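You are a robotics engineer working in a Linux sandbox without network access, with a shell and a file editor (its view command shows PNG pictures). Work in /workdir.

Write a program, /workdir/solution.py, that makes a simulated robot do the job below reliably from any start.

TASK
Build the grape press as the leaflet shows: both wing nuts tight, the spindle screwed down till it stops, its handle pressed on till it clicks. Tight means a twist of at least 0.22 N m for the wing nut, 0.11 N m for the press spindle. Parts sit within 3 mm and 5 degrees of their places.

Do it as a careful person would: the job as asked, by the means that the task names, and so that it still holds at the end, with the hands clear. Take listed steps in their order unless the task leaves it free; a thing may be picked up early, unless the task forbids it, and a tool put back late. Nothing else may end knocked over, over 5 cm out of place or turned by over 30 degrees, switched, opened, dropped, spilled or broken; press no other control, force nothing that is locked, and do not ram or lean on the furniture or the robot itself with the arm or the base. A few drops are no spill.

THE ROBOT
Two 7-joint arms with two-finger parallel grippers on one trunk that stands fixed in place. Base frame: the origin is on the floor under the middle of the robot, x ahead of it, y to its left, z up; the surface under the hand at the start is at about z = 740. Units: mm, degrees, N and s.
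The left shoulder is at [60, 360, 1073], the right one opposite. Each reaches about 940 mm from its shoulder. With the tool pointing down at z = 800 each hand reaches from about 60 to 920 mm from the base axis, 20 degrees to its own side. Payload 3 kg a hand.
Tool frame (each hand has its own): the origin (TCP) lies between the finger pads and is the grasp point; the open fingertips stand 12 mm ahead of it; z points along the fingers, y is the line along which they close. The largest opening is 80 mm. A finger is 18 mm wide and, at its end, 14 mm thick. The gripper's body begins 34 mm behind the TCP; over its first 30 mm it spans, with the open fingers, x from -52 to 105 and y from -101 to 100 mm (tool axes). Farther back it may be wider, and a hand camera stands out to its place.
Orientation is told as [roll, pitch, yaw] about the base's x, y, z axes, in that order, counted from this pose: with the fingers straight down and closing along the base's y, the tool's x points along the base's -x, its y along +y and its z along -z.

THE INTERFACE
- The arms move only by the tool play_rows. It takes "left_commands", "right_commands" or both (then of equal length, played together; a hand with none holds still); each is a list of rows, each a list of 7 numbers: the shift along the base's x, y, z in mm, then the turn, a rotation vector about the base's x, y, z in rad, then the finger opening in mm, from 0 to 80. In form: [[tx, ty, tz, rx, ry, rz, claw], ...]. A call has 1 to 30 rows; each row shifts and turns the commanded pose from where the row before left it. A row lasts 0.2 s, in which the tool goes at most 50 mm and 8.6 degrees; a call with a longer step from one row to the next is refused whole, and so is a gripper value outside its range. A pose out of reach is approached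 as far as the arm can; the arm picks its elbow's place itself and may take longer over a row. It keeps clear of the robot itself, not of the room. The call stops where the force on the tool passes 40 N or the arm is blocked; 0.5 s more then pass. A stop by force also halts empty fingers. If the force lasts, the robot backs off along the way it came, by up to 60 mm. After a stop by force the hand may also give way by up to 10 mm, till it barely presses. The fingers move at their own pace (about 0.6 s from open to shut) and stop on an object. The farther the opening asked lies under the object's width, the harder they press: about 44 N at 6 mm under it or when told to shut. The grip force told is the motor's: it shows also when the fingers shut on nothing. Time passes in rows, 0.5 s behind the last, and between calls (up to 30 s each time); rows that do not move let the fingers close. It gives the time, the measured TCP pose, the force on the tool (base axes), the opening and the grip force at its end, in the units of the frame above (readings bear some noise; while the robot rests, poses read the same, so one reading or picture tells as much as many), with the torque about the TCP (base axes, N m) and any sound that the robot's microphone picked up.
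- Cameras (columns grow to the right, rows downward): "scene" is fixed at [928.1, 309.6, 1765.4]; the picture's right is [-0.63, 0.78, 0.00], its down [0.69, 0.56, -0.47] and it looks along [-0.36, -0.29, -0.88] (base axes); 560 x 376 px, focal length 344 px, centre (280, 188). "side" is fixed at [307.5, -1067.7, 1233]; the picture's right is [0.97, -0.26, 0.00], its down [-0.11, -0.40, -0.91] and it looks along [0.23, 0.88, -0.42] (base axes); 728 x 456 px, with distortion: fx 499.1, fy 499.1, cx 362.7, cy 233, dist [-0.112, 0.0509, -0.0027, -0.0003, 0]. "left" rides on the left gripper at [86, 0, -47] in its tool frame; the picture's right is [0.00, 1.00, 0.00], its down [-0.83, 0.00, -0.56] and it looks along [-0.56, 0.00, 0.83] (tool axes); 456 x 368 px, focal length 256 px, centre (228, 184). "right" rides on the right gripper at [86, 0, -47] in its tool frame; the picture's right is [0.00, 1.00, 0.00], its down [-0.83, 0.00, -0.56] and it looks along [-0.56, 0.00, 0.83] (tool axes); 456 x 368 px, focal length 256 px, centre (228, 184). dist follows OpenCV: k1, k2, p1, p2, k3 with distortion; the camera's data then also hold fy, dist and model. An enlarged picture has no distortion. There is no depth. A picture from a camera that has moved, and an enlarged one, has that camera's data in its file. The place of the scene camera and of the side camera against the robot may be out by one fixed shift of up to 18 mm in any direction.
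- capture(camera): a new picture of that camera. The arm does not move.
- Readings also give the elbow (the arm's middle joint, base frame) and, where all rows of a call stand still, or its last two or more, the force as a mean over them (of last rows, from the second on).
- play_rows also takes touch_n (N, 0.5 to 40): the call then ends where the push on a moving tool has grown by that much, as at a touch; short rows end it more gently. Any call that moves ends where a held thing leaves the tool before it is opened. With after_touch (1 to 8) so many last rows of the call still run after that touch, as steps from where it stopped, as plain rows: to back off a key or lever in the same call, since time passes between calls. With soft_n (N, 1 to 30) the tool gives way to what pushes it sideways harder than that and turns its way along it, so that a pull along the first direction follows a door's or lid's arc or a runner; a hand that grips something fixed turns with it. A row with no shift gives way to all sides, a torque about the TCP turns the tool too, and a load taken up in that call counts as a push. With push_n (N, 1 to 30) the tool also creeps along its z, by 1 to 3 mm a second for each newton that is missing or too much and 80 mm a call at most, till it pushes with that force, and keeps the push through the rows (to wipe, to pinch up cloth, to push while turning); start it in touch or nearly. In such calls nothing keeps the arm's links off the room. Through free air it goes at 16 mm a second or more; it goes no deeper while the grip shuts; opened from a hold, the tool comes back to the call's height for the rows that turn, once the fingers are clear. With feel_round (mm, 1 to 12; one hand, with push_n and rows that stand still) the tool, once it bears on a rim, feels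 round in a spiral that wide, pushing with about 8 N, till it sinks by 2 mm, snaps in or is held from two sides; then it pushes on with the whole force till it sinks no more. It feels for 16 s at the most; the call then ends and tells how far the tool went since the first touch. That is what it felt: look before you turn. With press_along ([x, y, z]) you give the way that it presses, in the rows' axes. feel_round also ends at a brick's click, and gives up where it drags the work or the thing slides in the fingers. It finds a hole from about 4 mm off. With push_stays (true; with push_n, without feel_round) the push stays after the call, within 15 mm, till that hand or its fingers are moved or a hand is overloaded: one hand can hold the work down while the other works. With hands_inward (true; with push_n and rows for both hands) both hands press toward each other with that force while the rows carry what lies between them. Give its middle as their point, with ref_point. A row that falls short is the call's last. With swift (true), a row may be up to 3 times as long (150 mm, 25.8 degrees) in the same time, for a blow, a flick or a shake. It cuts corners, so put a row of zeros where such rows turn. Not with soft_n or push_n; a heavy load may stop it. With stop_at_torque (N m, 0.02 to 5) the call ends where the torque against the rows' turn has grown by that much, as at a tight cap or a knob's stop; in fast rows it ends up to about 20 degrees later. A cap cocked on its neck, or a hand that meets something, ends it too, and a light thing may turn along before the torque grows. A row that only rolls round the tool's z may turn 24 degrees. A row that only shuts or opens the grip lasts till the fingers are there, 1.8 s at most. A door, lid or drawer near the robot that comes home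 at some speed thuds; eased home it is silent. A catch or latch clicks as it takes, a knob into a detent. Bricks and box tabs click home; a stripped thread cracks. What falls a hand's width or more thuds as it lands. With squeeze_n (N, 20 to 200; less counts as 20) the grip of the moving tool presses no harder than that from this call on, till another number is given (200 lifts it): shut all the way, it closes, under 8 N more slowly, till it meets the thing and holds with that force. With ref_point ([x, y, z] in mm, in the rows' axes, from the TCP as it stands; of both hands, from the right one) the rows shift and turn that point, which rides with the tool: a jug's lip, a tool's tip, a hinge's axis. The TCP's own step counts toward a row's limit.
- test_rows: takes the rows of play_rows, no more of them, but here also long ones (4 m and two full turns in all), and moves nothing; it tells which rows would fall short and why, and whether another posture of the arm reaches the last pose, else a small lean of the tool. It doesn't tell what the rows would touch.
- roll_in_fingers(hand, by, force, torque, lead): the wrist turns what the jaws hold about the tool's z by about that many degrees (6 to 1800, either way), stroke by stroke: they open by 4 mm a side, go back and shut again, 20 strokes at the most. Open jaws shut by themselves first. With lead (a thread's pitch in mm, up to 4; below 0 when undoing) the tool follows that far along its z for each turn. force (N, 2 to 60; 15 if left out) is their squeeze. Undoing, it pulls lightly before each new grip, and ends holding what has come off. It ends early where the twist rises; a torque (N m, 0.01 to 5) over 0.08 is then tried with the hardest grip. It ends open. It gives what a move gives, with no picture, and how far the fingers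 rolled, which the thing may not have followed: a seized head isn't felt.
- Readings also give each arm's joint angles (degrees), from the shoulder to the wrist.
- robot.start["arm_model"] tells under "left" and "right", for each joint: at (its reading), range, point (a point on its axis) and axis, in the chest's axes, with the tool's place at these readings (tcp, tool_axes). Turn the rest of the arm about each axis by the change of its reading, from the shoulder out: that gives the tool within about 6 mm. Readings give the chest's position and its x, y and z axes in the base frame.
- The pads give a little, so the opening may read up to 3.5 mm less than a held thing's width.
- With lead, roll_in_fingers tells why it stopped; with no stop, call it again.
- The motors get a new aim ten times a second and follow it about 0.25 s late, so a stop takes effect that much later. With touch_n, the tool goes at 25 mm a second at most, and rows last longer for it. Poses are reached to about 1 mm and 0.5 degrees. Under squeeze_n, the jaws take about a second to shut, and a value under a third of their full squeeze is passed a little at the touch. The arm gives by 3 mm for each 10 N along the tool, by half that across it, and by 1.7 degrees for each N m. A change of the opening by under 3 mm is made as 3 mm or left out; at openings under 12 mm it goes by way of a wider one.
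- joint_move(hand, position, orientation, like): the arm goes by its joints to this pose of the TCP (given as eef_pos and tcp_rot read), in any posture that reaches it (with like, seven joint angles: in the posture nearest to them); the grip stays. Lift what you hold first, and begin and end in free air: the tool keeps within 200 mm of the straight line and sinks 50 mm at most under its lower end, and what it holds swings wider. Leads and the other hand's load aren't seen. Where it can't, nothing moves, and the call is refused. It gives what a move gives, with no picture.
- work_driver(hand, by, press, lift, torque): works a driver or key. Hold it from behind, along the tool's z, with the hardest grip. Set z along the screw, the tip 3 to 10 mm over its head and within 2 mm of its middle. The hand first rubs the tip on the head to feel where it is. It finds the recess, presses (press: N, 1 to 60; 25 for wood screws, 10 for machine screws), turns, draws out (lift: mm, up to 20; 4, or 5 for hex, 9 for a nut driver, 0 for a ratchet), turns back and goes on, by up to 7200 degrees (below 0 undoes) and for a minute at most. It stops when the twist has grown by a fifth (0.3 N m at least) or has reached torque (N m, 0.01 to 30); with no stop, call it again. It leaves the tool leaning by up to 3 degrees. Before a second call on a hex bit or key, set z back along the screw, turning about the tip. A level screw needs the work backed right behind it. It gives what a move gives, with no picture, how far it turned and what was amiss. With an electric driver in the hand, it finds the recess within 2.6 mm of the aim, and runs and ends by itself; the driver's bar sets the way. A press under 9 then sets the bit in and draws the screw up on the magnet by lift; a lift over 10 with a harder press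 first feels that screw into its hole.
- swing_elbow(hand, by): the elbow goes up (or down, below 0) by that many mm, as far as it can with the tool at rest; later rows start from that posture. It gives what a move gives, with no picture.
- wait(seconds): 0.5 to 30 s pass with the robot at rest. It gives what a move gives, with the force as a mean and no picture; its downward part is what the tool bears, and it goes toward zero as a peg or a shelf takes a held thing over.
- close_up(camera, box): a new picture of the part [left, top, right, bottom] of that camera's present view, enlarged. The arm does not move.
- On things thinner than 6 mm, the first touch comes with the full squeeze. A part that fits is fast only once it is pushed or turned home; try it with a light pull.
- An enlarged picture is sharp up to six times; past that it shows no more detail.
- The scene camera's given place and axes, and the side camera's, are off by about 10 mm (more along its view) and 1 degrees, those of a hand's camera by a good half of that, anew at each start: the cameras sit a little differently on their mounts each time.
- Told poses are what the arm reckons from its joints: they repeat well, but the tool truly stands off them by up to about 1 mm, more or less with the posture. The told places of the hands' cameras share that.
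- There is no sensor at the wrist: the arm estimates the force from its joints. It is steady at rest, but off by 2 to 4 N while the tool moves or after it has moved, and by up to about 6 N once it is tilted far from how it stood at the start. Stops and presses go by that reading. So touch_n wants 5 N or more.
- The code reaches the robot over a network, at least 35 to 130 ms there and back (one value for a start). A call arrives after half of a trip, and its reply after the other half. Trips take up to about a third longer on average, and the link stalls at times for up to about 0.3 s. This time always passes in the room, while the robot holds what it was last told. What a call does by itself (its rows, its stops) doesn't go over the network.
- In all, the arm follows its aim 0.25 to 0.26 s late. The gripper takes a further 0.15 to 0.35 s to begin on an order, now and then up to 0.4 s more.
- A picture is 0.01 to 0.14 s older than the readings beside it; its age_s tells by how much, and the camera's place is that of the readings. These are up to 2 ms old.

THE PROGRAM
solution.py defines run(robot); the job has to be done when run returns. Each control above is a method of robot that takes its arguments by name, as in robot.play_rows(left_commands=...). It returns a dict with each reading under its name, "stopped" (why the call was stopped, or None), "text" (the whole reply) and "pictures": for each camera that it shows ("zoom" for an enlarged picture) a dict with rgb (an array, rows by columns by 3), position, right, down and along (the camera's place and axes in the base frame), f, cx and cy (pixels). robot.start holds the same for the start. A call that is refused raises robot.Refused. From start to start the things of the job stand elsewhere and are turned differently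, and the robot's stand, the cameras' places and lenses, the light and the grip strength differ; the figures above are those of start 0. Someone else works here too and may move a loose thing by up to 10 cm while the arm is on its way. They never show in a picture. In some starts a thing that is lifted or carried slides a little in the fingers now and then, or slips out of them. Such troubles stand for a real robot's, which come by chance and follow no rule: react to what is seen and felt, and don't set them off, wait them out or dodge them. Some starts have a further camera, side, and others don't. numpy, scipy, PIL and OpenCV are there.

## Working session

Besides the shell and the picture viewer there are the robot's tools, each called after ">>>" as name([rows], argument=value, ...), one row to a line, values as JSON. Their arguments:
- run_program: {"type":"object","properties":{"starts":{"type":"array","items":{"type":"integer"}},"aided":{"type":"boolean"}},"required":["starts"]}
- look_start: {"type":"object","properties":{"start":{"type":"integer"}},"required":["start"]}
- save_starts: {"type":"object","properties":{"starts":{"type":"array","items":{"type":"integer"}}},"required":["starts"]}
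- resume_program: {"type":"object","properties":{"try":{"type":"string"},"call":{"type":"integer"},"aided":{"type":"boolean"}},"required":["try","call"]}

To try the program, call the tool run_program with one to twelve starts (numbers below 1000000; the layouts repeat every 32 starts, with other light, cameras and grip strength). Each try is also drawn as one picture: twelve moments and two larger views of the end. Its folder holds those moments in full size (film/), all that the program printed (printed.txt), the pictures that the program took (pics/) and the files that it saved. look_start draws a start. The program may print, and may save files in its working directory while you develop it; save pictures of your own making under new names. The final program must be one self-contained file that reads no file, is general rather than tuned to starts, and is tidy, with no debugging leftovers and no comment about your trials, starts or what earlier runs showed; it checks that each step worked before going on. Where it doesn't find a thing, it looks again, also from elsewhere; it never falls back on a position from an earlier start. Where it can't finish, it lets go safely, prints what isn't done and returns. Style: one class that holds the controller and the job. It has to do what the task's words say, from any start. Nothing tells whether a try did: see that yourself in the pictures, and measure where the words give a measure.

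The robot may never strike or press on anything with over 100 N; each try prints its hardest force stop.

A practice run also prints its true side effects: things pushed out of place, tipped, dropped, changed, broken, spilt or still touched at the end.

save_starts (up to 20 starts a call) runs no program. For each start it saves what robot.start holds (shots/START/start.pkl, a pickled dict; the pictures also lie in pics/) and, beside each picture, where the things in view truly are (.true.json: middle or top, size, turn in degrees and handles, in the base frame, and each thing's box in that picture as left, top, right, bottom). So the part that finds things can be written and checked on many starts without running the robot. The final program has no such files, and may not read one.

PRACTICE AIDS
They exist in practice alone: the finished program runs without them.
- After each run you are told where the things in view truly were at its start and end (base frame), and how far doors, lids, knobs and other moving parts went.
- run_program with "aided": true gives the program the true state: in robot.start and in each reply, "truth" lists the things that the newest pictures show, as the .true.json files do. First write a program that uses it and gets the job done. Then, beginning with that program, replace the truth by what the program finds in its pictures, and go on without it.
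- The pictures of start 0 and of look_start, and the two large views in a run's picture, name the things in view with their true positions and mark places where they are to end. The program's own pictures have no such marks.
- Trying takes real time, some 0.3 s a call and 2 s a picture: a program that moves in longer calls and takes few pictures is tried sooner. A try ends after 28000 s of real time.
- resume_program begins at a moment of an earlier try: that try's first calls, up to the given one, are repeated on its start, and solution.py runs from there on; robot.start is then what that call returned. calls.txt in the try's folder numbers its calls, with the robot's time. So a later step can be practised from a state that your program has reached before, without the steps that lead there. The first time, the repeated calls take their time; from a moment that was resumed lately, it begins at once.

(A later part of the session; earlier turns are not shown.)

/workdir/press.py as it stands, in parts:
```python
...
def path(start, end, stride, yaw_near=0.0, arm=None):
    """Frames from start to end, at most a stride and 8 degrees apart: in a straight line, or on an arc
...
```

View /workdir/tmp/film038_122.png

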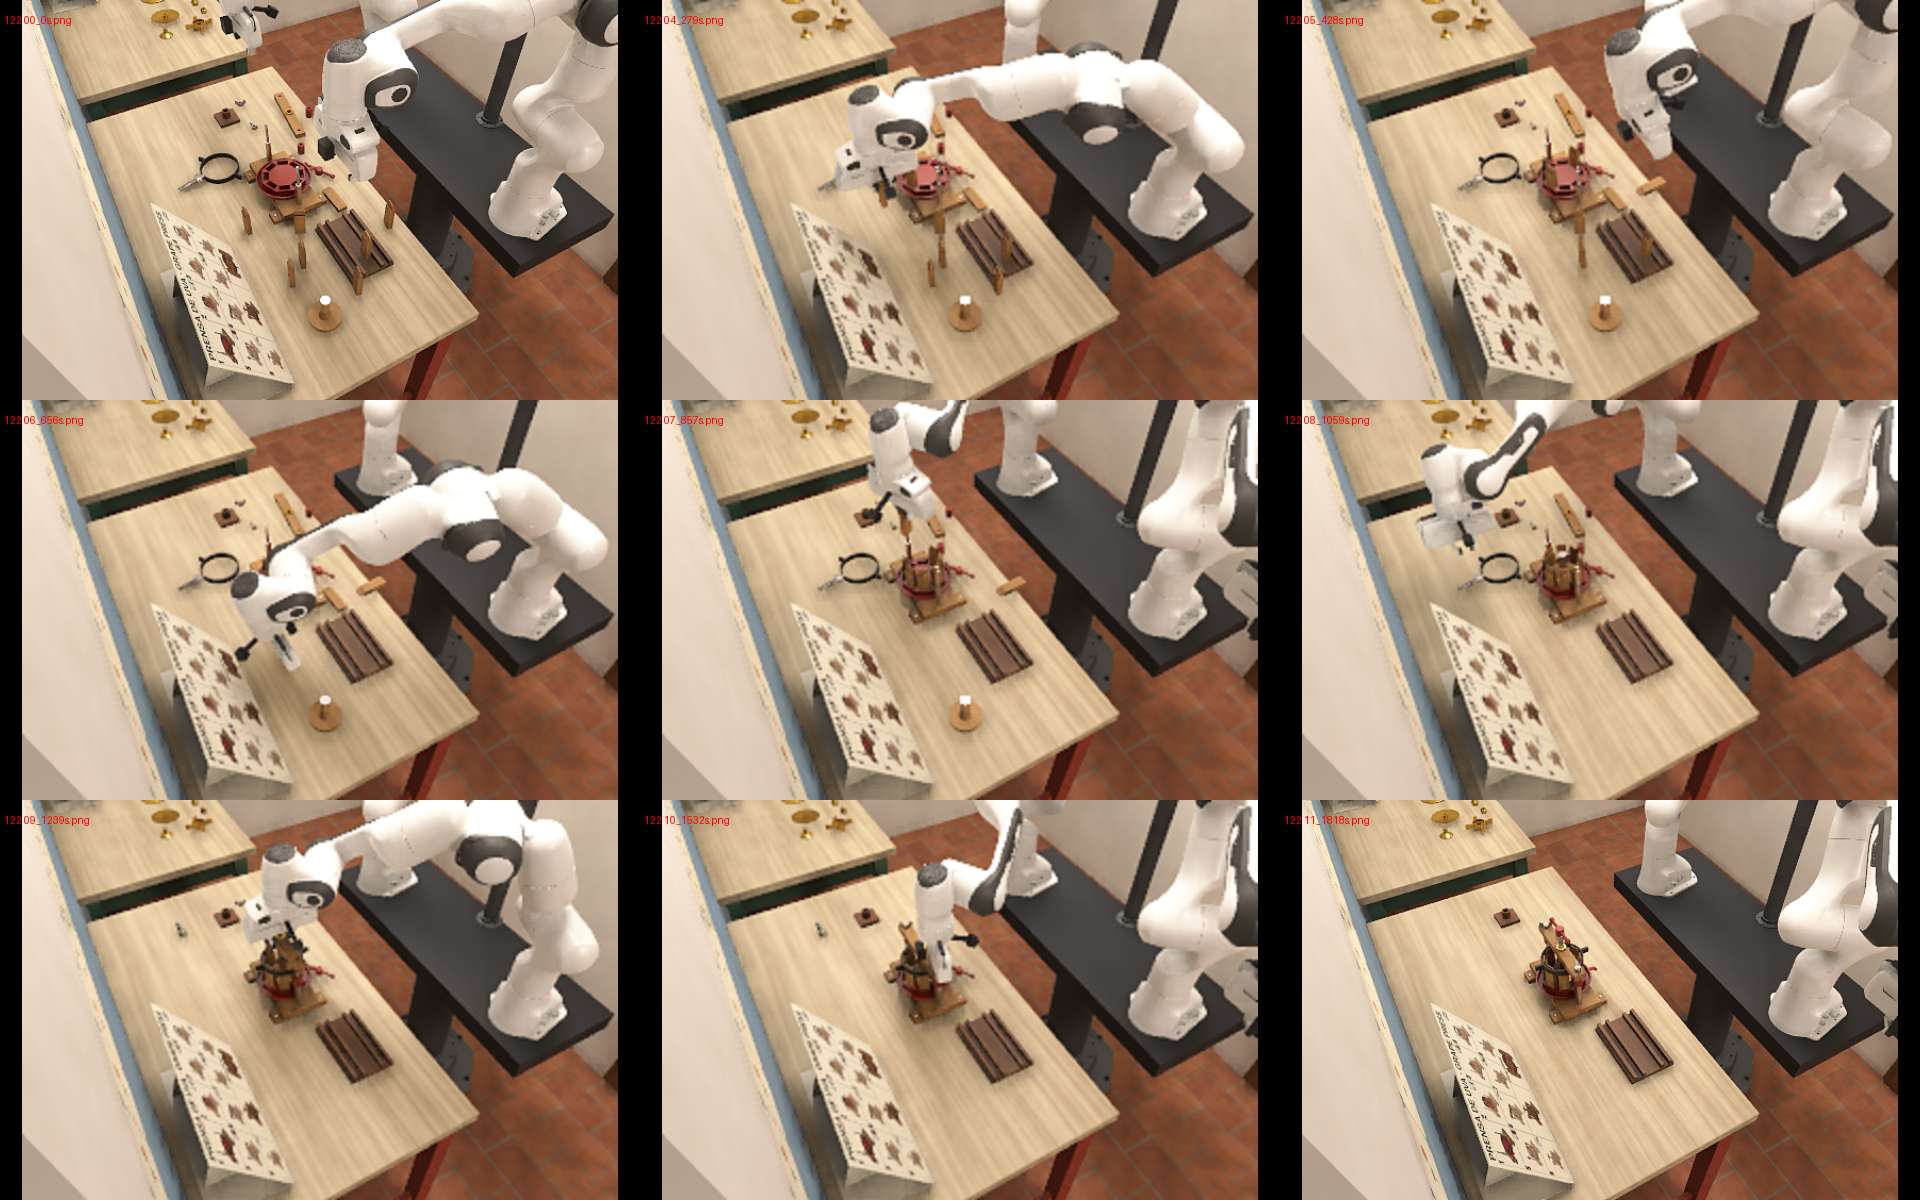

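```bash
cd /workdir && python - <<'E'
import glob,re
for d in sorted(glob.glob('runs/038_start*')):
    L=[l.split() for l in open(d+'/calls.txt') if re.match(r'\d+ ',l)]
    names=[l[3] for l in L]
    ev=[i for i in range(len(L)-4) if names[i]=='capture' and names[i+1:i+5]==['close_up']*4]
    groups=[]
    for i in ev:
        t=float(L[i][1])
        if groups and t-groups[-1][-1][1]<30: groups[-1].append((int(L[i][0]),t))
        else: groups.append([(int(L[i][0]),t)])
    print(d[-3:], 'end',L[-1][1], [(g[0][0],g[0][1],len(g)) for g in groups])
E
sed -n 1760,2150p solution.py
```

```text
121 end 1321.3 [(33, 45.3, 20)]
122 end 1818.2 [(32, 45.6, 20), (289, 361.6, 25)]
123 end 1474.0 [(29, 43.0, 20)]
124 end 1538.4 [(29, 41.9, 20), (454, 575.9, 5)]
125 end 1559.0 [(32, 47.3, 20), (223, 256.7, 5)]
126 end 1841.9 [(29, 41.0, 20)]
127 end 1367.7 [(35, 50.0, 20)]
128 end 1324.1 [(32, 45.6, 20)]
129 end 1886.8 [(26, 40.6, 20), (522, 734.5, 5), (904, 1394.1, 5), (985, 1509.6, 5), (1053, 1596.5, 5), (1126, 1696.0, 5), (1193, 1786.9, 5)]
130 end 1522.8 [(32, 46.5, 20), (472, 615.1, 5)]
132 end 1563.4 [(29, 43.0, 20), (224, 266.6, 5), (279, 336.0, 5), (331, 395.9, 5)]
133 end 1508.4 [(32, 43.9, 20), (221, 259.1, 5), (353, 450.8, 5), (486, 638.1, 5)]
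                in_way = sorted(close, key=lambda other: self.ease_of(thing, [one for one in self.things(thing) if one is not other]))
        options = (self.move_toward(other, due, depth - 1, thing) for other in in_way if depth and other.moves < 3)
        return next(filter(None, options), None)

    def next_move(self, due):
        """The thing to move next, with its move, while parts of a kind are due.  Or None."""
        parts = [thing for thing in self.loose if thing.kind == due]
        for thing in sorted(filter(self.gets_shut_in, self.loose), key=lambda thing: thing.kind != due):
            option = self.move_toward(thing, due, 2)
            if option:
                return option
        options = list(filter(None, (self.move_toward(thing, due, 0) for thing in parts if tilt_of(thing.frame) < 20)))
        if options:
            return min(options, key=lambda option: option[1].cost + 5 * (option[1].hand != self.hand) + 30 * (option[1].seat.place is None))
        return next(filter(None, (self.move_toward(thing, due, depth) for depth in (0, 2) for thing in parts)), None)

    # Handling.

    def grips(self, thing):
        """Whether the jaws hold something as wide as the thing's grip.  A nut may turn in a grip that only moves it."""
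        width = thing.grip.width
        narrowest = min(width, 18) if thing.kind == "nut" and not thing.grip.mounts else width
        return max(narrowest - 4.5, 1.2) < self.read("finger_gap") < width + 2.5

    def check_hold(self):
        """Measures how the held thing sits in the fingers."""
        held, tool = self.held, self.pose()
        held.frame = tool @ inverse(held.grip.frame)
        if not self.grips(held):
            raise RuntimeError(f"the {held.kind} has slipped")
        views = [self.close_view(held)]
        seen = fit_held(views, SHAPES[held.kind], held.frame, tool, 2 if held.kind in ("nut", "handle") else 0.3, placed(self.things(held)))
        if seen.score > 0.25:
            held.frame, held.grip.frame = seen.frame, inverse(seen.frame) @ tool

    def hover(self, hand, tool, opening):
        self.work_with(hand)
        self.opening[hand] = float(opening)
        self.travel(self.over(tool), rest=3)

    def descend(self, tool, force=8):
        """Goes straight down to a frame, or till it touches.  Gives the height that is left."""
        above = shift(0, 0, self.aim[2, 3] - tool[2, 3]) @ tool
        if gap_between(self.aim, above) > 0.2 or angle_between(self.aim, above) > 0.2:
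            self.glide(path(self.aim, above, 10))
        self.feel_toward(tool, force)
        return self.pose()[2, 3] - tool[2, 3]

    def lift_off(self):
        self.glide(path(self.aim, self.over(self.aim), 15), rest=3)

    def let_go(self, opening):
        if self.pose()[2, 3] > self.aim[2, 3] + 1.2:
            self.play([shift(0, 0, self.pose()[2, 3] - self.aim[2, 3]) @ self.aim])
        self.jaws(opening)
        self.held = None

    def pick(self, thing, move):
        tool = thing.frame @ move.grip.frame
        left = self.descend(tool)
        if left > 3.5:
            raise RuntimeError(f"something is in the way to the {thing.kind}")
        if self.aim[2, 3] > tool[2, 3] + 0.1:
            self.play([shift(0, 0, 1.5) @ self.aim])
        self.jaws(0)
        thing.grip = Item(**vars(move.grip))
        thing.grip.frame = thing.grip.frame @ shift(carry(inverse(tool), self.pose()[:3, 3]) * (1, 0, 1))
        if not self.grips(thing):
            if thing.moves > 1:
                self.forget(thing)
            raise RuntimeError(f"the fingers missed the {thing.kind}")
        self.held = thing
        way = [shift(0, 0, 1.5) @ self.aim, shift(move.slide + (0, 0, 1.5)) @ self.aim] if move.slide.any() else []
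        for stop in way + [shift(move.slide + (0, 0, 30)) @ self.aim]:
            if self.feel_toward(stop, 16):
                raise RuntimeError(f"the {thing.kind} has caught on something")
        self.lift_off()
        self.check_hold()

    def drag(self, thing, move):
        if self.descend(shift(0, 0, -4) @ thing.frame @ move.grip.frame) > 7:
            raise RuntimeError(f"something is in the way to the {thing.kind}")
        self.lose(thing, middle_of(thing) + move.slide / 2)
        self.play([self.aim] * 5 + path(self.aim, shift(move.slide) @ self.aim, 3), push_n=10, press_along=[0, 0, -1])
        self.glide(path(self.aim, shift(0, 0, 50) @ self.over(self.aim), 15))

    def sight_seat(self, move):
        """The frame that the held thing is to get, as the camera sees the press from close by."""
        if move.seat.place is None:
            return move.goal
        guide = self.first(STEPS[self.held.kind].guide)
        view = self.close_view(guide)
        seen = fit([view], SHAPES[guide.kind], guide.frame, freedom(1.5, 1, 0.5, 0), 4, placed(self.things(guide)))
        return seen.frame @ inverse(guide.frame) @ move.goal if seen.score > 0.3 else move.goal

    def insert(self, move):
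        """Lowers the held thing onto its seat from just over it.  Tells whether it got there."""
        thing, above = self.held, shift(0, 0, move.seat.entry + 8)
        self.feel_toward(above @ move.goal @ thing.grip.frame)
        self.play([], rest=2)
        self.check_hold()
        goal = self.sight_seat(move)
        tool = goal @ thing.grip.frame
        self.glide(path(self.aim, above @ tool, 10))
        if move.seat.place is None:
            return self.descend(shift(0, 0, 0 if move.seat.tips else -4) @ tool, 7) < 10
        for _ in range(5):
            left = self.pose()[2, 3] - tool[2, 3]
            self.feel_toward(shift(0, 0, -left - 3 * (thing.kind != "sleeve")) @ self.aim, 14)
            if self.pose()[2, 3] - tool[2, 3] < 2.8:
                return True
            if self.read("force")[2] > 6 or self.pose()[2, 3] - tool[2, 3] > left - 1.5:
                self.play([], rest=3, push_n=14, feel_round=3, press_along=[0, 0, -1])
                self.check_hold()
                tool = shift(0, 0, goal[2, 3] - thing.frame[2, 3]) @ self.pose()
                if thing.frame[2, 3] - goal[2, 3] > move.seat.entry - 2:
                    break
        return self.pose()[2, 3] - tool[2, 3] < 2.8

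    def put(self, move):
        thing, place = self.held, move.seat.place
        self.travel(self.over(shift(0, 0, move.seat.entry + 8) @ move.goal @ thing.grip.frame))
        self.heard = ""
        if not self.insert(move):
            self.shunned += [move.goal[:2, 3]] * (place is None)
            raise RuntimeError(f"the {thing.kind} does not go down to its seat")
        if move.seat.stroke:
            self.play([nudged(self.aim, share * np.r_[0, 0, -1.5, 0, 0, -np.radians(move.seat.stroke)], move.goal[:3, 3])
                       for share in np.linspace(0.1, 1, 10)], stop_at_torque=0.5)
        released = self.pose() @ inverse(thing.grip.frame)
        self.let_go(move.release)
        if move.seat.tips:
            self.lose(thing, self.aim[:3, 3])
            self.feel_toward(self.aim @ shift(0, 0, -35), 16)
            return self.lift_off()
        if place is None:
            thing.frame, thing.resting, thing.shut_in = tidied(thing.kind, move.goal), True, False
        else:
            rise = STEPS[thing.kind].stop * (thing.kind in DRIVEN)
            yaw = heading((inverse(place) @ released)[:, 0]) * (thing.kind == "nut")
            thing.frame, thing.resting = place @ shift(0, 0, rise) @ turn("z", yaw), False
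        self.lift_off()
        if place is None:
            self.confirm(thing)
        elif not self.is_there(thing):
            self.inspect(thing)

    def is_there(self, thing):
        """Whether a close look shows a part of the press sitting where it is thought to be."""
        view = self.close_view(thing)
        seen = track([view], SHAPES[thing.kind], thing.frame, freedom(3, 3, 3, 3), placed(self.things(thing)))
        return seen.score > 0.8 * PROOF[thing.kind] and sits(thing.kind, seen.frame, thing.frame)

    def set_down(self):
        """Lowers what the jaws hold onto a free part of the bench, however it sits, and lets go of it."""
        thing, start = self.held, self.aim
        outline = carry(start @ inverse(thing.grip.frame), SHAPES[thing.kind].skin) - start[:3, 3]
        spots, (spare,) = free_spots(self.relief(thing), self.bench, [outline])
        costs = np.linalg.norm(spots - start[:2, 3], axis=1) + 3 * np.maximum(100 - spare, 0)
        floor = BENCH_Z + 3 - min(carry(start, points)[:, 2].min() for points in hand_skin(40))
        lows = (shift(*(spot - start[:2, 3]), floor) @ start for spot in spots[spare > 18][np.argsort(costs[spare > 18])])
        low = next((low for low in lows if self.hold_cost(self.hand, low, 40, self.relief(thing)) < np.inf), None)
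        if low is None:
            raise RuntimeError(f"there is no room to put the {thing.kind} down")
        self.travel(self.over(low))
        self.descend(low, 7)
        self.let_go(min(self.read("finger_gap") + 20, 80))
        self.lose(thing, low[:3, 3])
        self.lift_off()

    # Screwing and pressing.

    def twist(self, by, sink=0.0, pace=15):
        """The frames that roll the tool, clockwise as seen from above, while it sinks."""
        shares = np.linspace(0, 1, int(abs(by) // pace) + 2)[1:]
        return [shift(0, 0, -sink * share) @ self.aim @ turn("z", by * share) for share in shares]

    def stroke_left(self, hand, roll, stroke):
        """How much is left, at this angle of the last joint, of a stroke in the middle of that joint's range."""
        return stroke / 2 + SIDE[hand] * (roll - np.degrees(self.arms[hand].limits[6].mean()))

    def tighten(self, thread):
        """Turns on in small steps.  Tells whether the twist twice got as high as it should; the arm's give measures it too."""
        twists = [0.0]
        for _ in range((310 - thread.stroke) // 10):
            self.play(self.twist(5), rest=3)
            give = wrap(heading(self.pose()[:, 0]) - heading(self.aim[:, 0]))
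            twists.append((give / GIVE + self.read("ft_torque")[2]) / 2)
            if sorted(twists)[-2] > thread.torque:
                break
        return sorted(twists)[-2] > thread.torque

    def screw_grip(self, thing):
        """The hand and the grip, square on a nut's hub or on the spindle's collar, for the longest first stroke."""
        thread, relief, options = THREADS[thing.kind], self.relief(thing), []
        for hand, yaw in product(HANDS, ROUND if thing.kind in ALIKE else (0, 180)):
            grip = tool_frame((0, 0, thread.spot), yaw)
            joints = self.posture(hand, thing.frame @ grip, 12)
            if joints is not None:
                left = self.stroke_left(hand, np.degrees(joints[6]), thread.stroke)
                cost = self.hold_cost(hand, shift(0, 0, 6) @ thing.frame @ grip, thread.opening, relief)
                options.append((cost + 0.02 * abs(left - thread.stroke) + 6 * (hand != self.hand) + 50 * (left < 30), hand, grip))
        if not options:
            raise RuntimeError(f"the {thing.kind} is out of reach")
        return min(options, key=lambda option: option[0])[1:]

    def sight_screwed(self, thing):
        """Measures the height and the yaw of a nut or of the spindle on the press."""
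        views, others, winged = [self.close_view(thing)], placed(self.things(thing)), thing.kind == "nut"
        guesses = [thing.place @ shift(0, 0, rise) @ turn("z", yaw)
                   for rise in np.arange(0, STEPS[thing.kind].stop + 1, 4) for yaw in range(0, 180 if winged else 1, 20)]
        fits = [fit(views, SHAPES[thing.kind], guess, freedom(0.7, 2, 10 * winged, 0), 4, others) for guess in [thing.frame, *guesses]]
        seen = max(fits, key=lambda found: found.score + 0.05 * (found is fits[0]))
        if seen.score > PROOF[thing.kind]:
            thing.frame = seen.frame

    def screw_home(self, thing):
        """Screws a nut or the spindle down, stroke by stroke, till it is tight."""
        thread, planned = THREADS[thing.kind], thing.frame
        hand, grip = self.screw_grip(thing)
        self.hover(hand, planned @ grip, thread.opening)
        self.sight_screwed(thing)
        if angle_between(thing.frame, planned) > 20:
            return
        if self.descend(thing.frame @ grip) > 4:
            raise RuntimeError(f"something is in the way to the {thing.kind}")
        lowest, tight, turned = thing.place[2, 3] + thread.spot, False, 0
        top = max(self.aim[2, 3] - 1, lowest)
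        while not tight and turned < (top - lowest + 4) / thread.pitch * 360:
            by = self.stroke_left(hand, self.read("joint angles")[6], thread.stroke)
            if by < 25:
                self.jaws(thread.opening)
                back = self.twist(-thread.stroke + by * (thing.kind in ALIKE), pace=23)
                self.glide([shift(0, 0, 2) @ frame for frame in [self.aim, *back]] + back[-1:])
                by = thread.stroke + by * (thing.kind not in ALIKE)
            self.jaws(0)
            if not -5 < self.read("finger_gap") - thread.width < 8:
                raise RuntimeError(f"the fingers missed the {thing.kind}")
            start, sink = self.aim, self.aim[2, 3] - max(lowest, top - (turned + by) * thread.pitch / 360)
            if self.play(self.twist(by, sink), stop_at_torque=0.1 + thread.torque * 0.6):
                tight = self.tighten(thread)
            turned += max(10, wrap(heading(start[:, 0]) - heading(self.aim[:, 0]) - 160) + 160)
        tight = tight or self.tighten(thread)
        thing.frame = thing.place @ turn("z", heading((inverse(thing.place) @ self.pose())[:, 0]) * (thing.kind == "nut"))
        self.let_go(thread.opening)
        self.lift_off()
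        self.sight_screwed(thing)
        if not tight or thing.frame[2, 3] - thing.place[2, 3] > 2.5:
            raise RuntimeError(f"the {thing.kind} is not tight")
        thing.home = True

    def press_home(self, thing):
        """Presses on the handle's hub with the shut fingertips till it clicks."""
        relief = self.relief(thing)
        tools = [(hand, thing.place @ tool_frame((0, 0, 31.8), yaw)) for hand in HANDS for yaw in ROUND]
        hand, tool = min(tools, key=lambda way: self.hold_cost(*way, 0, relief) + 6 * (way[0] != self.hand))
        if not self.clicked():
            self.hover(hand, tool, 0)
            self.descend(tool)
        for _ in range(14):
            if self.clicked() or self.read("force")[2] > 34:
                break
            self.play([shift(0, 0, -2) @ self.aim], rest=2)
        self.lift_off()
        if not self.clicked():
            raise RuntimeError("the handle has not clicked")
        thing.frame, thing.home = thing.place, True

    def clicked(self):
        return "snap" in self.heard or "click" in self.heard

    # The job.

    def due(self):
        """The kind of part that the leaflet asks for next, or None."""
        return next((kind for kind in STEPS if self.open_places(kind)), None)

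    def missing(self):
        kinds = [thing.kind for thing in self.things()]
        return [kind for kind in PROOF for _ in range(COUNTS.get(kind, 1) - kinds.count(kind))]

    def note_seated(self):
        """Counts the loose parts that sit on their places as parts of the press."""
        for thing in list(self.loose):
            rise = (STEPS[thing.kind].entry - 5) * (thing.kind in DRIVEN)
            for place in self.open_places(thing.kind):
                if thing is not self.held and sits(thing.kind, thing.frame, place, rise):
                    self.forget(thing)
                    local = inverse(place) @ thing.frame
                    thing.frame = place @ shift(0, 0, np.clip(local[2, 3], 0, rise)) @ turn("z", heading(local[:, 0]) * (thing.kind == "nut"))
                    thing.place, thing.home = place, not rise
                    self.fixed.append(thing)
                    self.doubted = []

    def search(self):
        """Looks for what is missing, each time in another way."""
        self.searches += 1
        if self.searches % 3 == 2:
            self.look_round(self.first("base").frame[:3, 3])
        else:
            self.look_everywhere(self.searches)

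    def move_part(self, due):
        option = self.next_move(due)
        if option is None:
            stuck = next(thing for thing in self.loose if thing.kind == due)
            if stuck is not self.inspected:
                return self.inspect(stuck)
            self.lose(stuck, middle_of(stuck))
            raise RuntimeError(f"no {due} can be picked up")
        thing, move = option
        if (tilt_of(thing.frame) > 5 or not thing.resting) and thing is not self.inspected:
            return self.inspect(thing)
        self.hover(move.hand, thing.frame @ move.grip.frame, move.grip.opening)
        if self.confirm(thing):
            self.inspected, thing.looks = None, 0
            thing.moves += 1
            if move.seat is None:
                return self.drag(thing, move)
            self.pick(thing, move)
            self.put(move)

    def step(self):
        """Does the next thing that the job needs.  Tells whether there was one."""
        if self.bench is None:
            self.survey()
            return True
        self.note_seated()
        due, missing = self.due(), self.missing()
        unfinished = next((thing for thing in self.fixed if thing.kind in STEPS and not thing.home), None)
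        self.searches *= bool(missing)
        if self.held:
            self.held.moves += 1
            move = self.grips(self.held) and self.plan(self.held, self.held.kind == due and self.held.moves % 3 != 0)
            self.put(move) if move else self.set_down()
        elif self.doubts:
            self.look_round(self.doubts.pop())
        elif unfinished:
            self.screw_home(unfinished) if unfinished.kind in THREADS else self.press_home(unfinished)
        elif due is None:
            return False
        elif missing and not self.searches or not any(thing.kind == due for thing in self.loose):
            if self.searches >= 6:
                return False
            self.search()
        else:
            self.move_part(due)
        return True

    def recover(self):
        """After a trouble: gets the hand clear, and notes where to look."""
        self.aim, barred = self.pose(), "out of reach" in self.reading["text"]
        gap, low = self.read("finger_gap"), self.over(self.aim)[2, 3] - self.aim[2, 3] > 5
        if self.held and gap < 1.2:
            self.lose(self.held, self.aim[:3, 3])
            self.held = None
        else:
            self.balks.append((self.hand, self.bound_for))
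            self.doubts += [self.aim[:3, 3]] * bool(low and not self.held)
        if not self.held and not self.opening[self.hand]:
            self.jaws(min(gap + 9, 80))
        self.feel_toward(self.over(self.aim), 25)
        if barred:
            self.park()

    def undone(self):
        if self.bench is None:
            return list(STEPS)
        homes = [thing.kind for thing in self.fixed if thing.kind in STEPS and thing.home]
        return [kind for kind in STEPS if homes.count(kind) < COUNTS.get(kind, 1)]

    def run(self):
        troubles, upset = 0, False
        for _ in range(160):
            try:
                if upset:
                    self.recover()
                elif troubles > 24 or not self.step():
                    break
                upset = False
            except (RuntimeError, self.robot.Refused) as trouble:
                troubles, upset = troubles + 1, not upset
        with suppress(RuntimeError, self.robot.Refused):
            if self.held:
                self.set_down()
            self.park()
        print("Not done: " + ", ".join(self.undone()) if self.undone() else "The press is built.")


def run(robot):
    PressBuilder(robot).run()
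```

```bash
cd /workdir && cat > tmp/before.py <<'E'
import glob,re,os,sys
from PIL import Image, ImageDraw
def sheet(events,out,n=8):
    W,H=228,184
    M=Image.new('RGB',(W*n,H*len(events)),'white')
    for r,(s,call) in enumerate(events):
        d=f'runs/038_start{s}'
        L=[l.split() for l in open(d+'/calls.txt') if re.match(r'\d+ ',l)]
        shots=[(int(l[0]),float(l[1]),l[3]) for l in L if l[3] in('capture','close_up')]
        fs=sorted([f for f in glob.glob(d+'/pics/*.png') if not os.path.basename(f).startswith('000')],key=lambda f:int(os.path.basename(f).split('_')[0]))
        assert len(fs)==len(shots),(len(fs),len(shots))
        caps=[(sh,f) for sh,f in zip(shots,fs) if sh[2]=='capture']
        k=next(i for i,(sh,f) in enumerate(caps) if sh[0]>=call)
        for c,(sh,f) in enumerate(caps[k-n+1:k+1]):
            im=Image.open(f).convert('RGB').resize((W,H),Image.LANCZOS)
            ImageDraw.Draw(im).text((3,3),f'{s} #{sh[0]} {sh[1]:.0f}s',fill='blue')
            M.paste(im,(c*W,r*H))
    M.save(out)
sheet([(129,522),(129,904),(129,985),(129,1053),(129,1126),(129,1193)],'tmp/before_a.png')
sheet([(122,289),(124,454),(125,223),(130,472),(132,224),(132,279),(132,331),(133,221),(133,353),(133,486)],'tmp/before_b.png')
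E
python tmp/before.py
```

```text
(no output)
```

View /workdir/tmp/before_a.png

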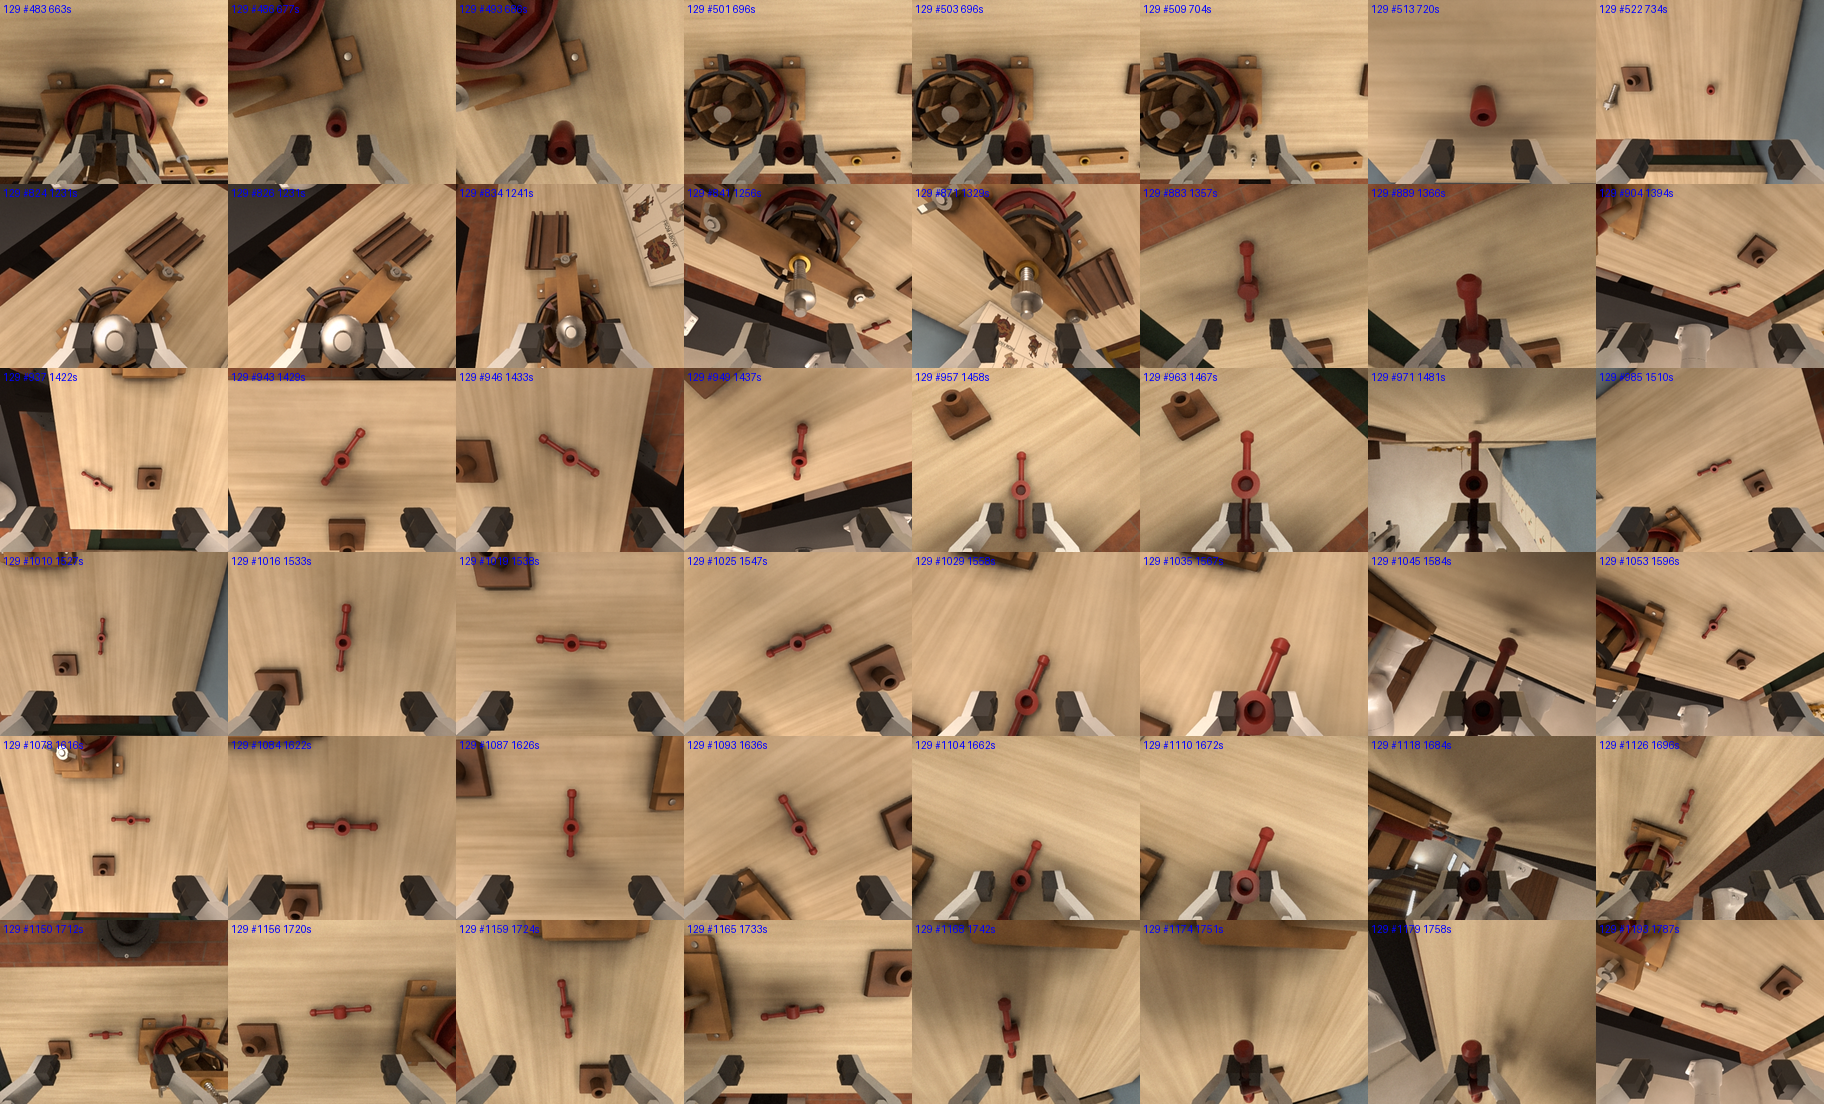

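View /workdir/tmp/before_b.png

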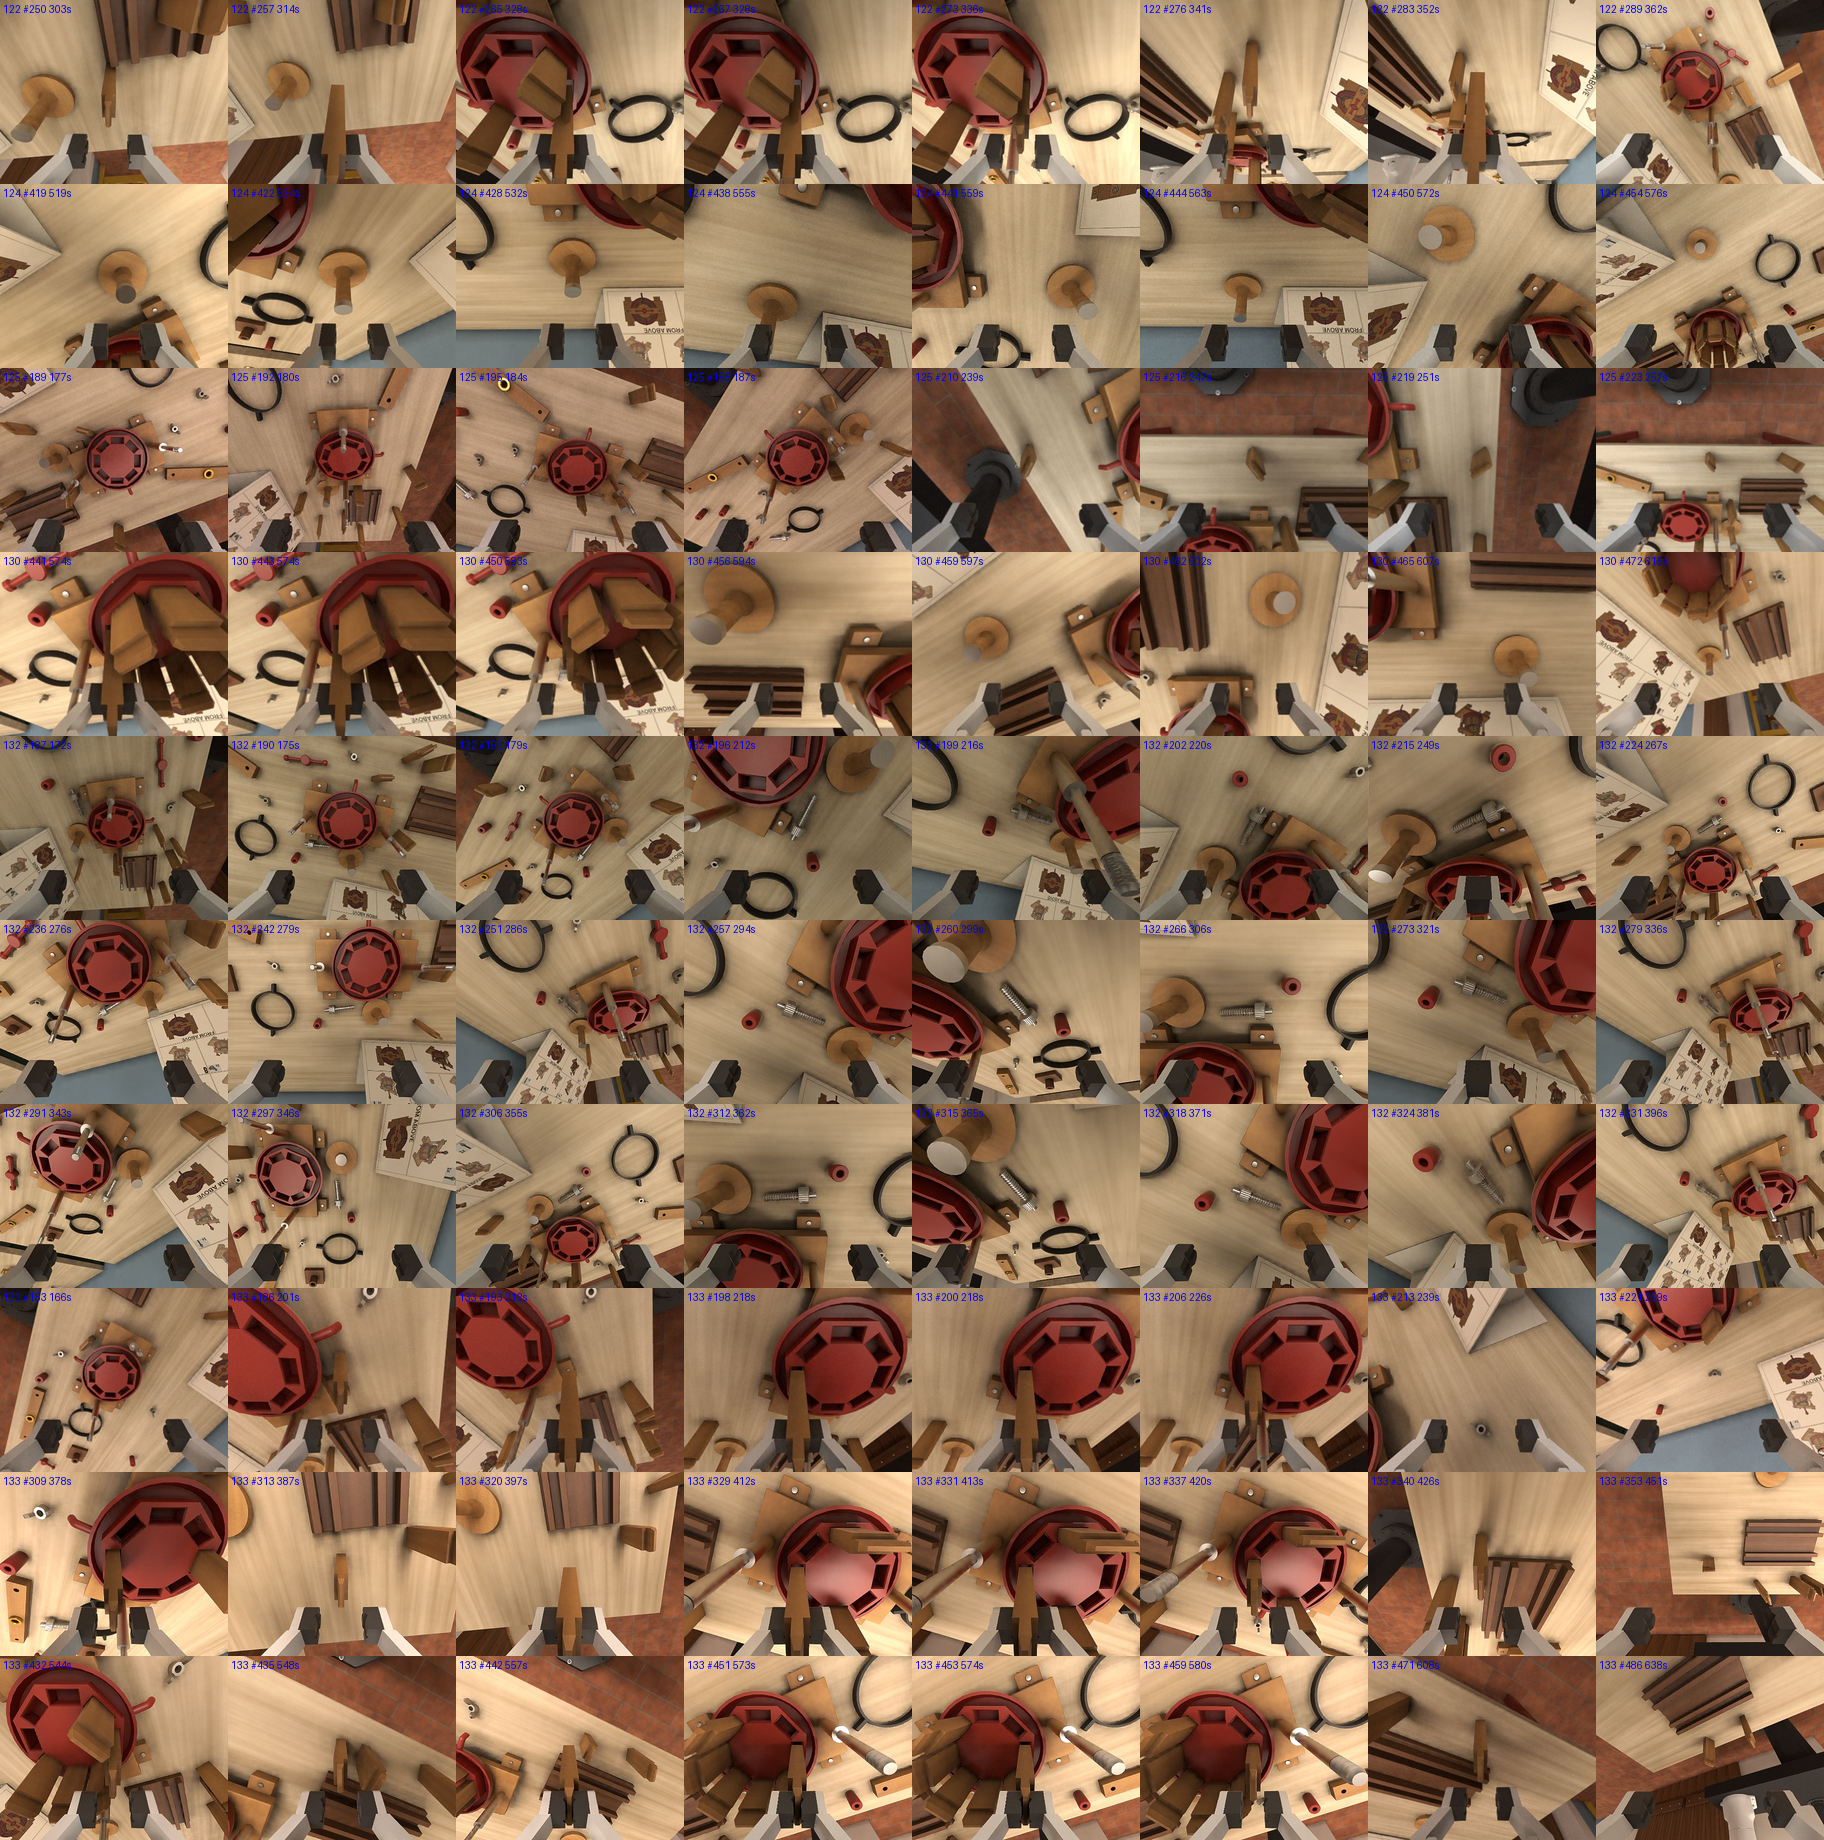

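```bash
cd /workdir && echo 129; awk '$1>=1168 && $1<=1194' runs/038_start129/calls.txt | tr '\n' ';'; echo; echo 129a; awk '$1>=883 && $1<=905' runs/038_start129/calls.txt | tr '\n' ';'; echo; echo 129 sleeve; awk '$1>=513 && $1<=523' runs/038_start129/calls.txt | tr '\n' ';'; echo; echo 122; awk '$1>=276 && $1<=290' runs/038_start122/calls.txt | tr '\n' ';'; echo; echo 133; awk '($1>=213 && $1<=222)||($1>=340 && $1<=354)||($1>=471 && $1<=487)' runs/038_start133/calls.txt | tr '\n' ';'; echo
python - <<'E'
import glob,re,os
from PIL import Image, ImageDraw
def caps(s):
    d=f'runs/038_start{s}'
    L=[l.split() for l in open(d+'/calls.txt') if re.match(r'\d+ ',l)]
    shots=[(int(l[0]),float(l[1]),l[3]) for l in L if l[3] in('capture','close_up')]
    fs=sorted([f for f in glob.glob(d+'/pics/*.png') if not os.path.basename(f).startswith('000')],key=lambda f:int(os.path.basename(f).split('_')[0]))
    return [(sh,f) for sh,f in zip(shots,fs) if sh[2]=='capture']
def sheet(items,out,n,W,H):
    M=Image.new('RGB',(W*n,H*((len(items)+n-1)//n)),'white')
    for i,(sh,f) in enumerate(items):
        im=Image.open(f).convert('RGB').resize((W,H),Image.LANCZOS)
        ImageDraw.Draw(im).text((3,3),f'{sh[1]:.0f}s',fill='blue')
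        M.paste(im,((i%n)*W,(i//n)*H))
    M.save(out); print(M.size,len(items))
sheet([c for c in caps(126) if c[0][0]>195],'tmp/all126.png',15,130,105)
sheet([c for c in caps(129) if c[0][0]>1160],'tmp/end129.png',7,260,210)
E
```

```text
129
1168 1741.6 s capture;1169 1741.7 s close_up;1170 1745.4 s play_rows;1171 1746.6 s play_rows;1172 1749.0 s play_rows;1173 1750.8 s play_rows;1174 1750.9 s capture;1175 1751.1 s close_up;1176 1753.7 s play_rows;1177 1756.8 s play_rows;1178 1757.8 s play_rows;1179 1757.9 s capture;1180 1758.1 s close_up;1181 1759.0 s play_rows;1182 1760.5 s play_rows;1183 1761.7 s play_rows;1184 1764.3 s play_rows;1185 1765.9 s play_rows;1186 1773.3 s play_rows;1187 1775.7 s play_rows;1188 1782.6 s play_rows;1189 1783.6 s play_rows;1190 1784.4 s play_rows;1191 1785.4 s swing_elbow;1192 1786.8 s play_rows;1193 1786.9 s capture;1194 1787.0 s close_up;
129a
883 1357.2 s capture;884 1357.4 s close_up;885 1360.9 s play_rows;886 1362.1 s play_rows;887 1364.4 s play_rows;888 1366.1 s play_rows;889 1366.2 s capture;890 1366.3 s close_up;891 1368.3 s play_rows;892 1369.6 s play_rows;893 1370.4 s play_rows;894 1377.1 s play_rows;895 1379.7 s play_rows;896 1380.5 s play_rows;897 1381.7 s swing_elbow;898 1382.5 s play_rows;899 1389.7 s play_rows;900 1390.8 s play_rows;901 1391.6 s play_rows;902 1392.5 s swing_elbow;903 1394.0 s play_rows;904 1394.1 s capture;905 1394.2 s close_up;
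129 sleeve
513 720.1 s capture;514 720.3 s close_up;515 722.9 s play_rows;516 724.2 s play_rows;517 726.5 s play_rows;518 727.6 s play_rows;519 728.8 s play_rows;520 729.6 s play_rows;521 734.4 s play_rows;522 734.5 s capture;523 734.6 s close_up;
122
276 341.4 s capture;277 341.4 s close_up;278 342.2 s play_rows;279 345.6 s play_rows;280 346.8 s play_rows;281 349.0 s play_rows;282 351.4 s play_rows;283 351.5 s capture;284 351.5 s close_up;285 355.9 s play_rows;286 357.1 s play_rows;287 357.9 s play_rows;288 361.5 s play_rows;289 361.6 s capture;290 361.7 s close_up;
133
213 238.7 s capture;214 238.8 s close_up;215 239.6 s play_rows;216 245.2 s play_rows;217 246.8 s play_rows;218 248.0 s play_rows;219 253.6 s play_rows;220 259.0 s play_rows;221 259.1 s capture;222 259.2 s close_up;340 425.9 s capture;341 425.9 s close_up;342 426.8 s play_rows;343 430.1 s play_rows;344 431.1 s play_rows;345 433.4 s play_rows;346 435.8 s play_rows;347 436.5 s play_rows;348 438.1 s play_rows;349 442.9 s play_rows;350 444.0 s play_rows;351 445.8 s play_rows;352 450.7 s play_rows;353 450.8 s capture;354 450.8 s close_up;471 608.1 s capture;472 608.1 s close_up;473 608.9 s play_rows;474 611.3 s play_rows;475 612.5 s play_rows;476 613.9 s play_rows;477 614.9 s play_rows;478 616.3 s play_rows;479 622.9 s play_rows;480 626.3 s play_rows;481 634.1 s play_rows;482 635.0 s play_rows;483 635.8 s play_rows;484 636.7 s swing_elbow;485 638.1 s play_rows;486 638.1 s capture;487 638.2 s close_up;
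(1950, 1365) 191
(1820, 420) 14
```

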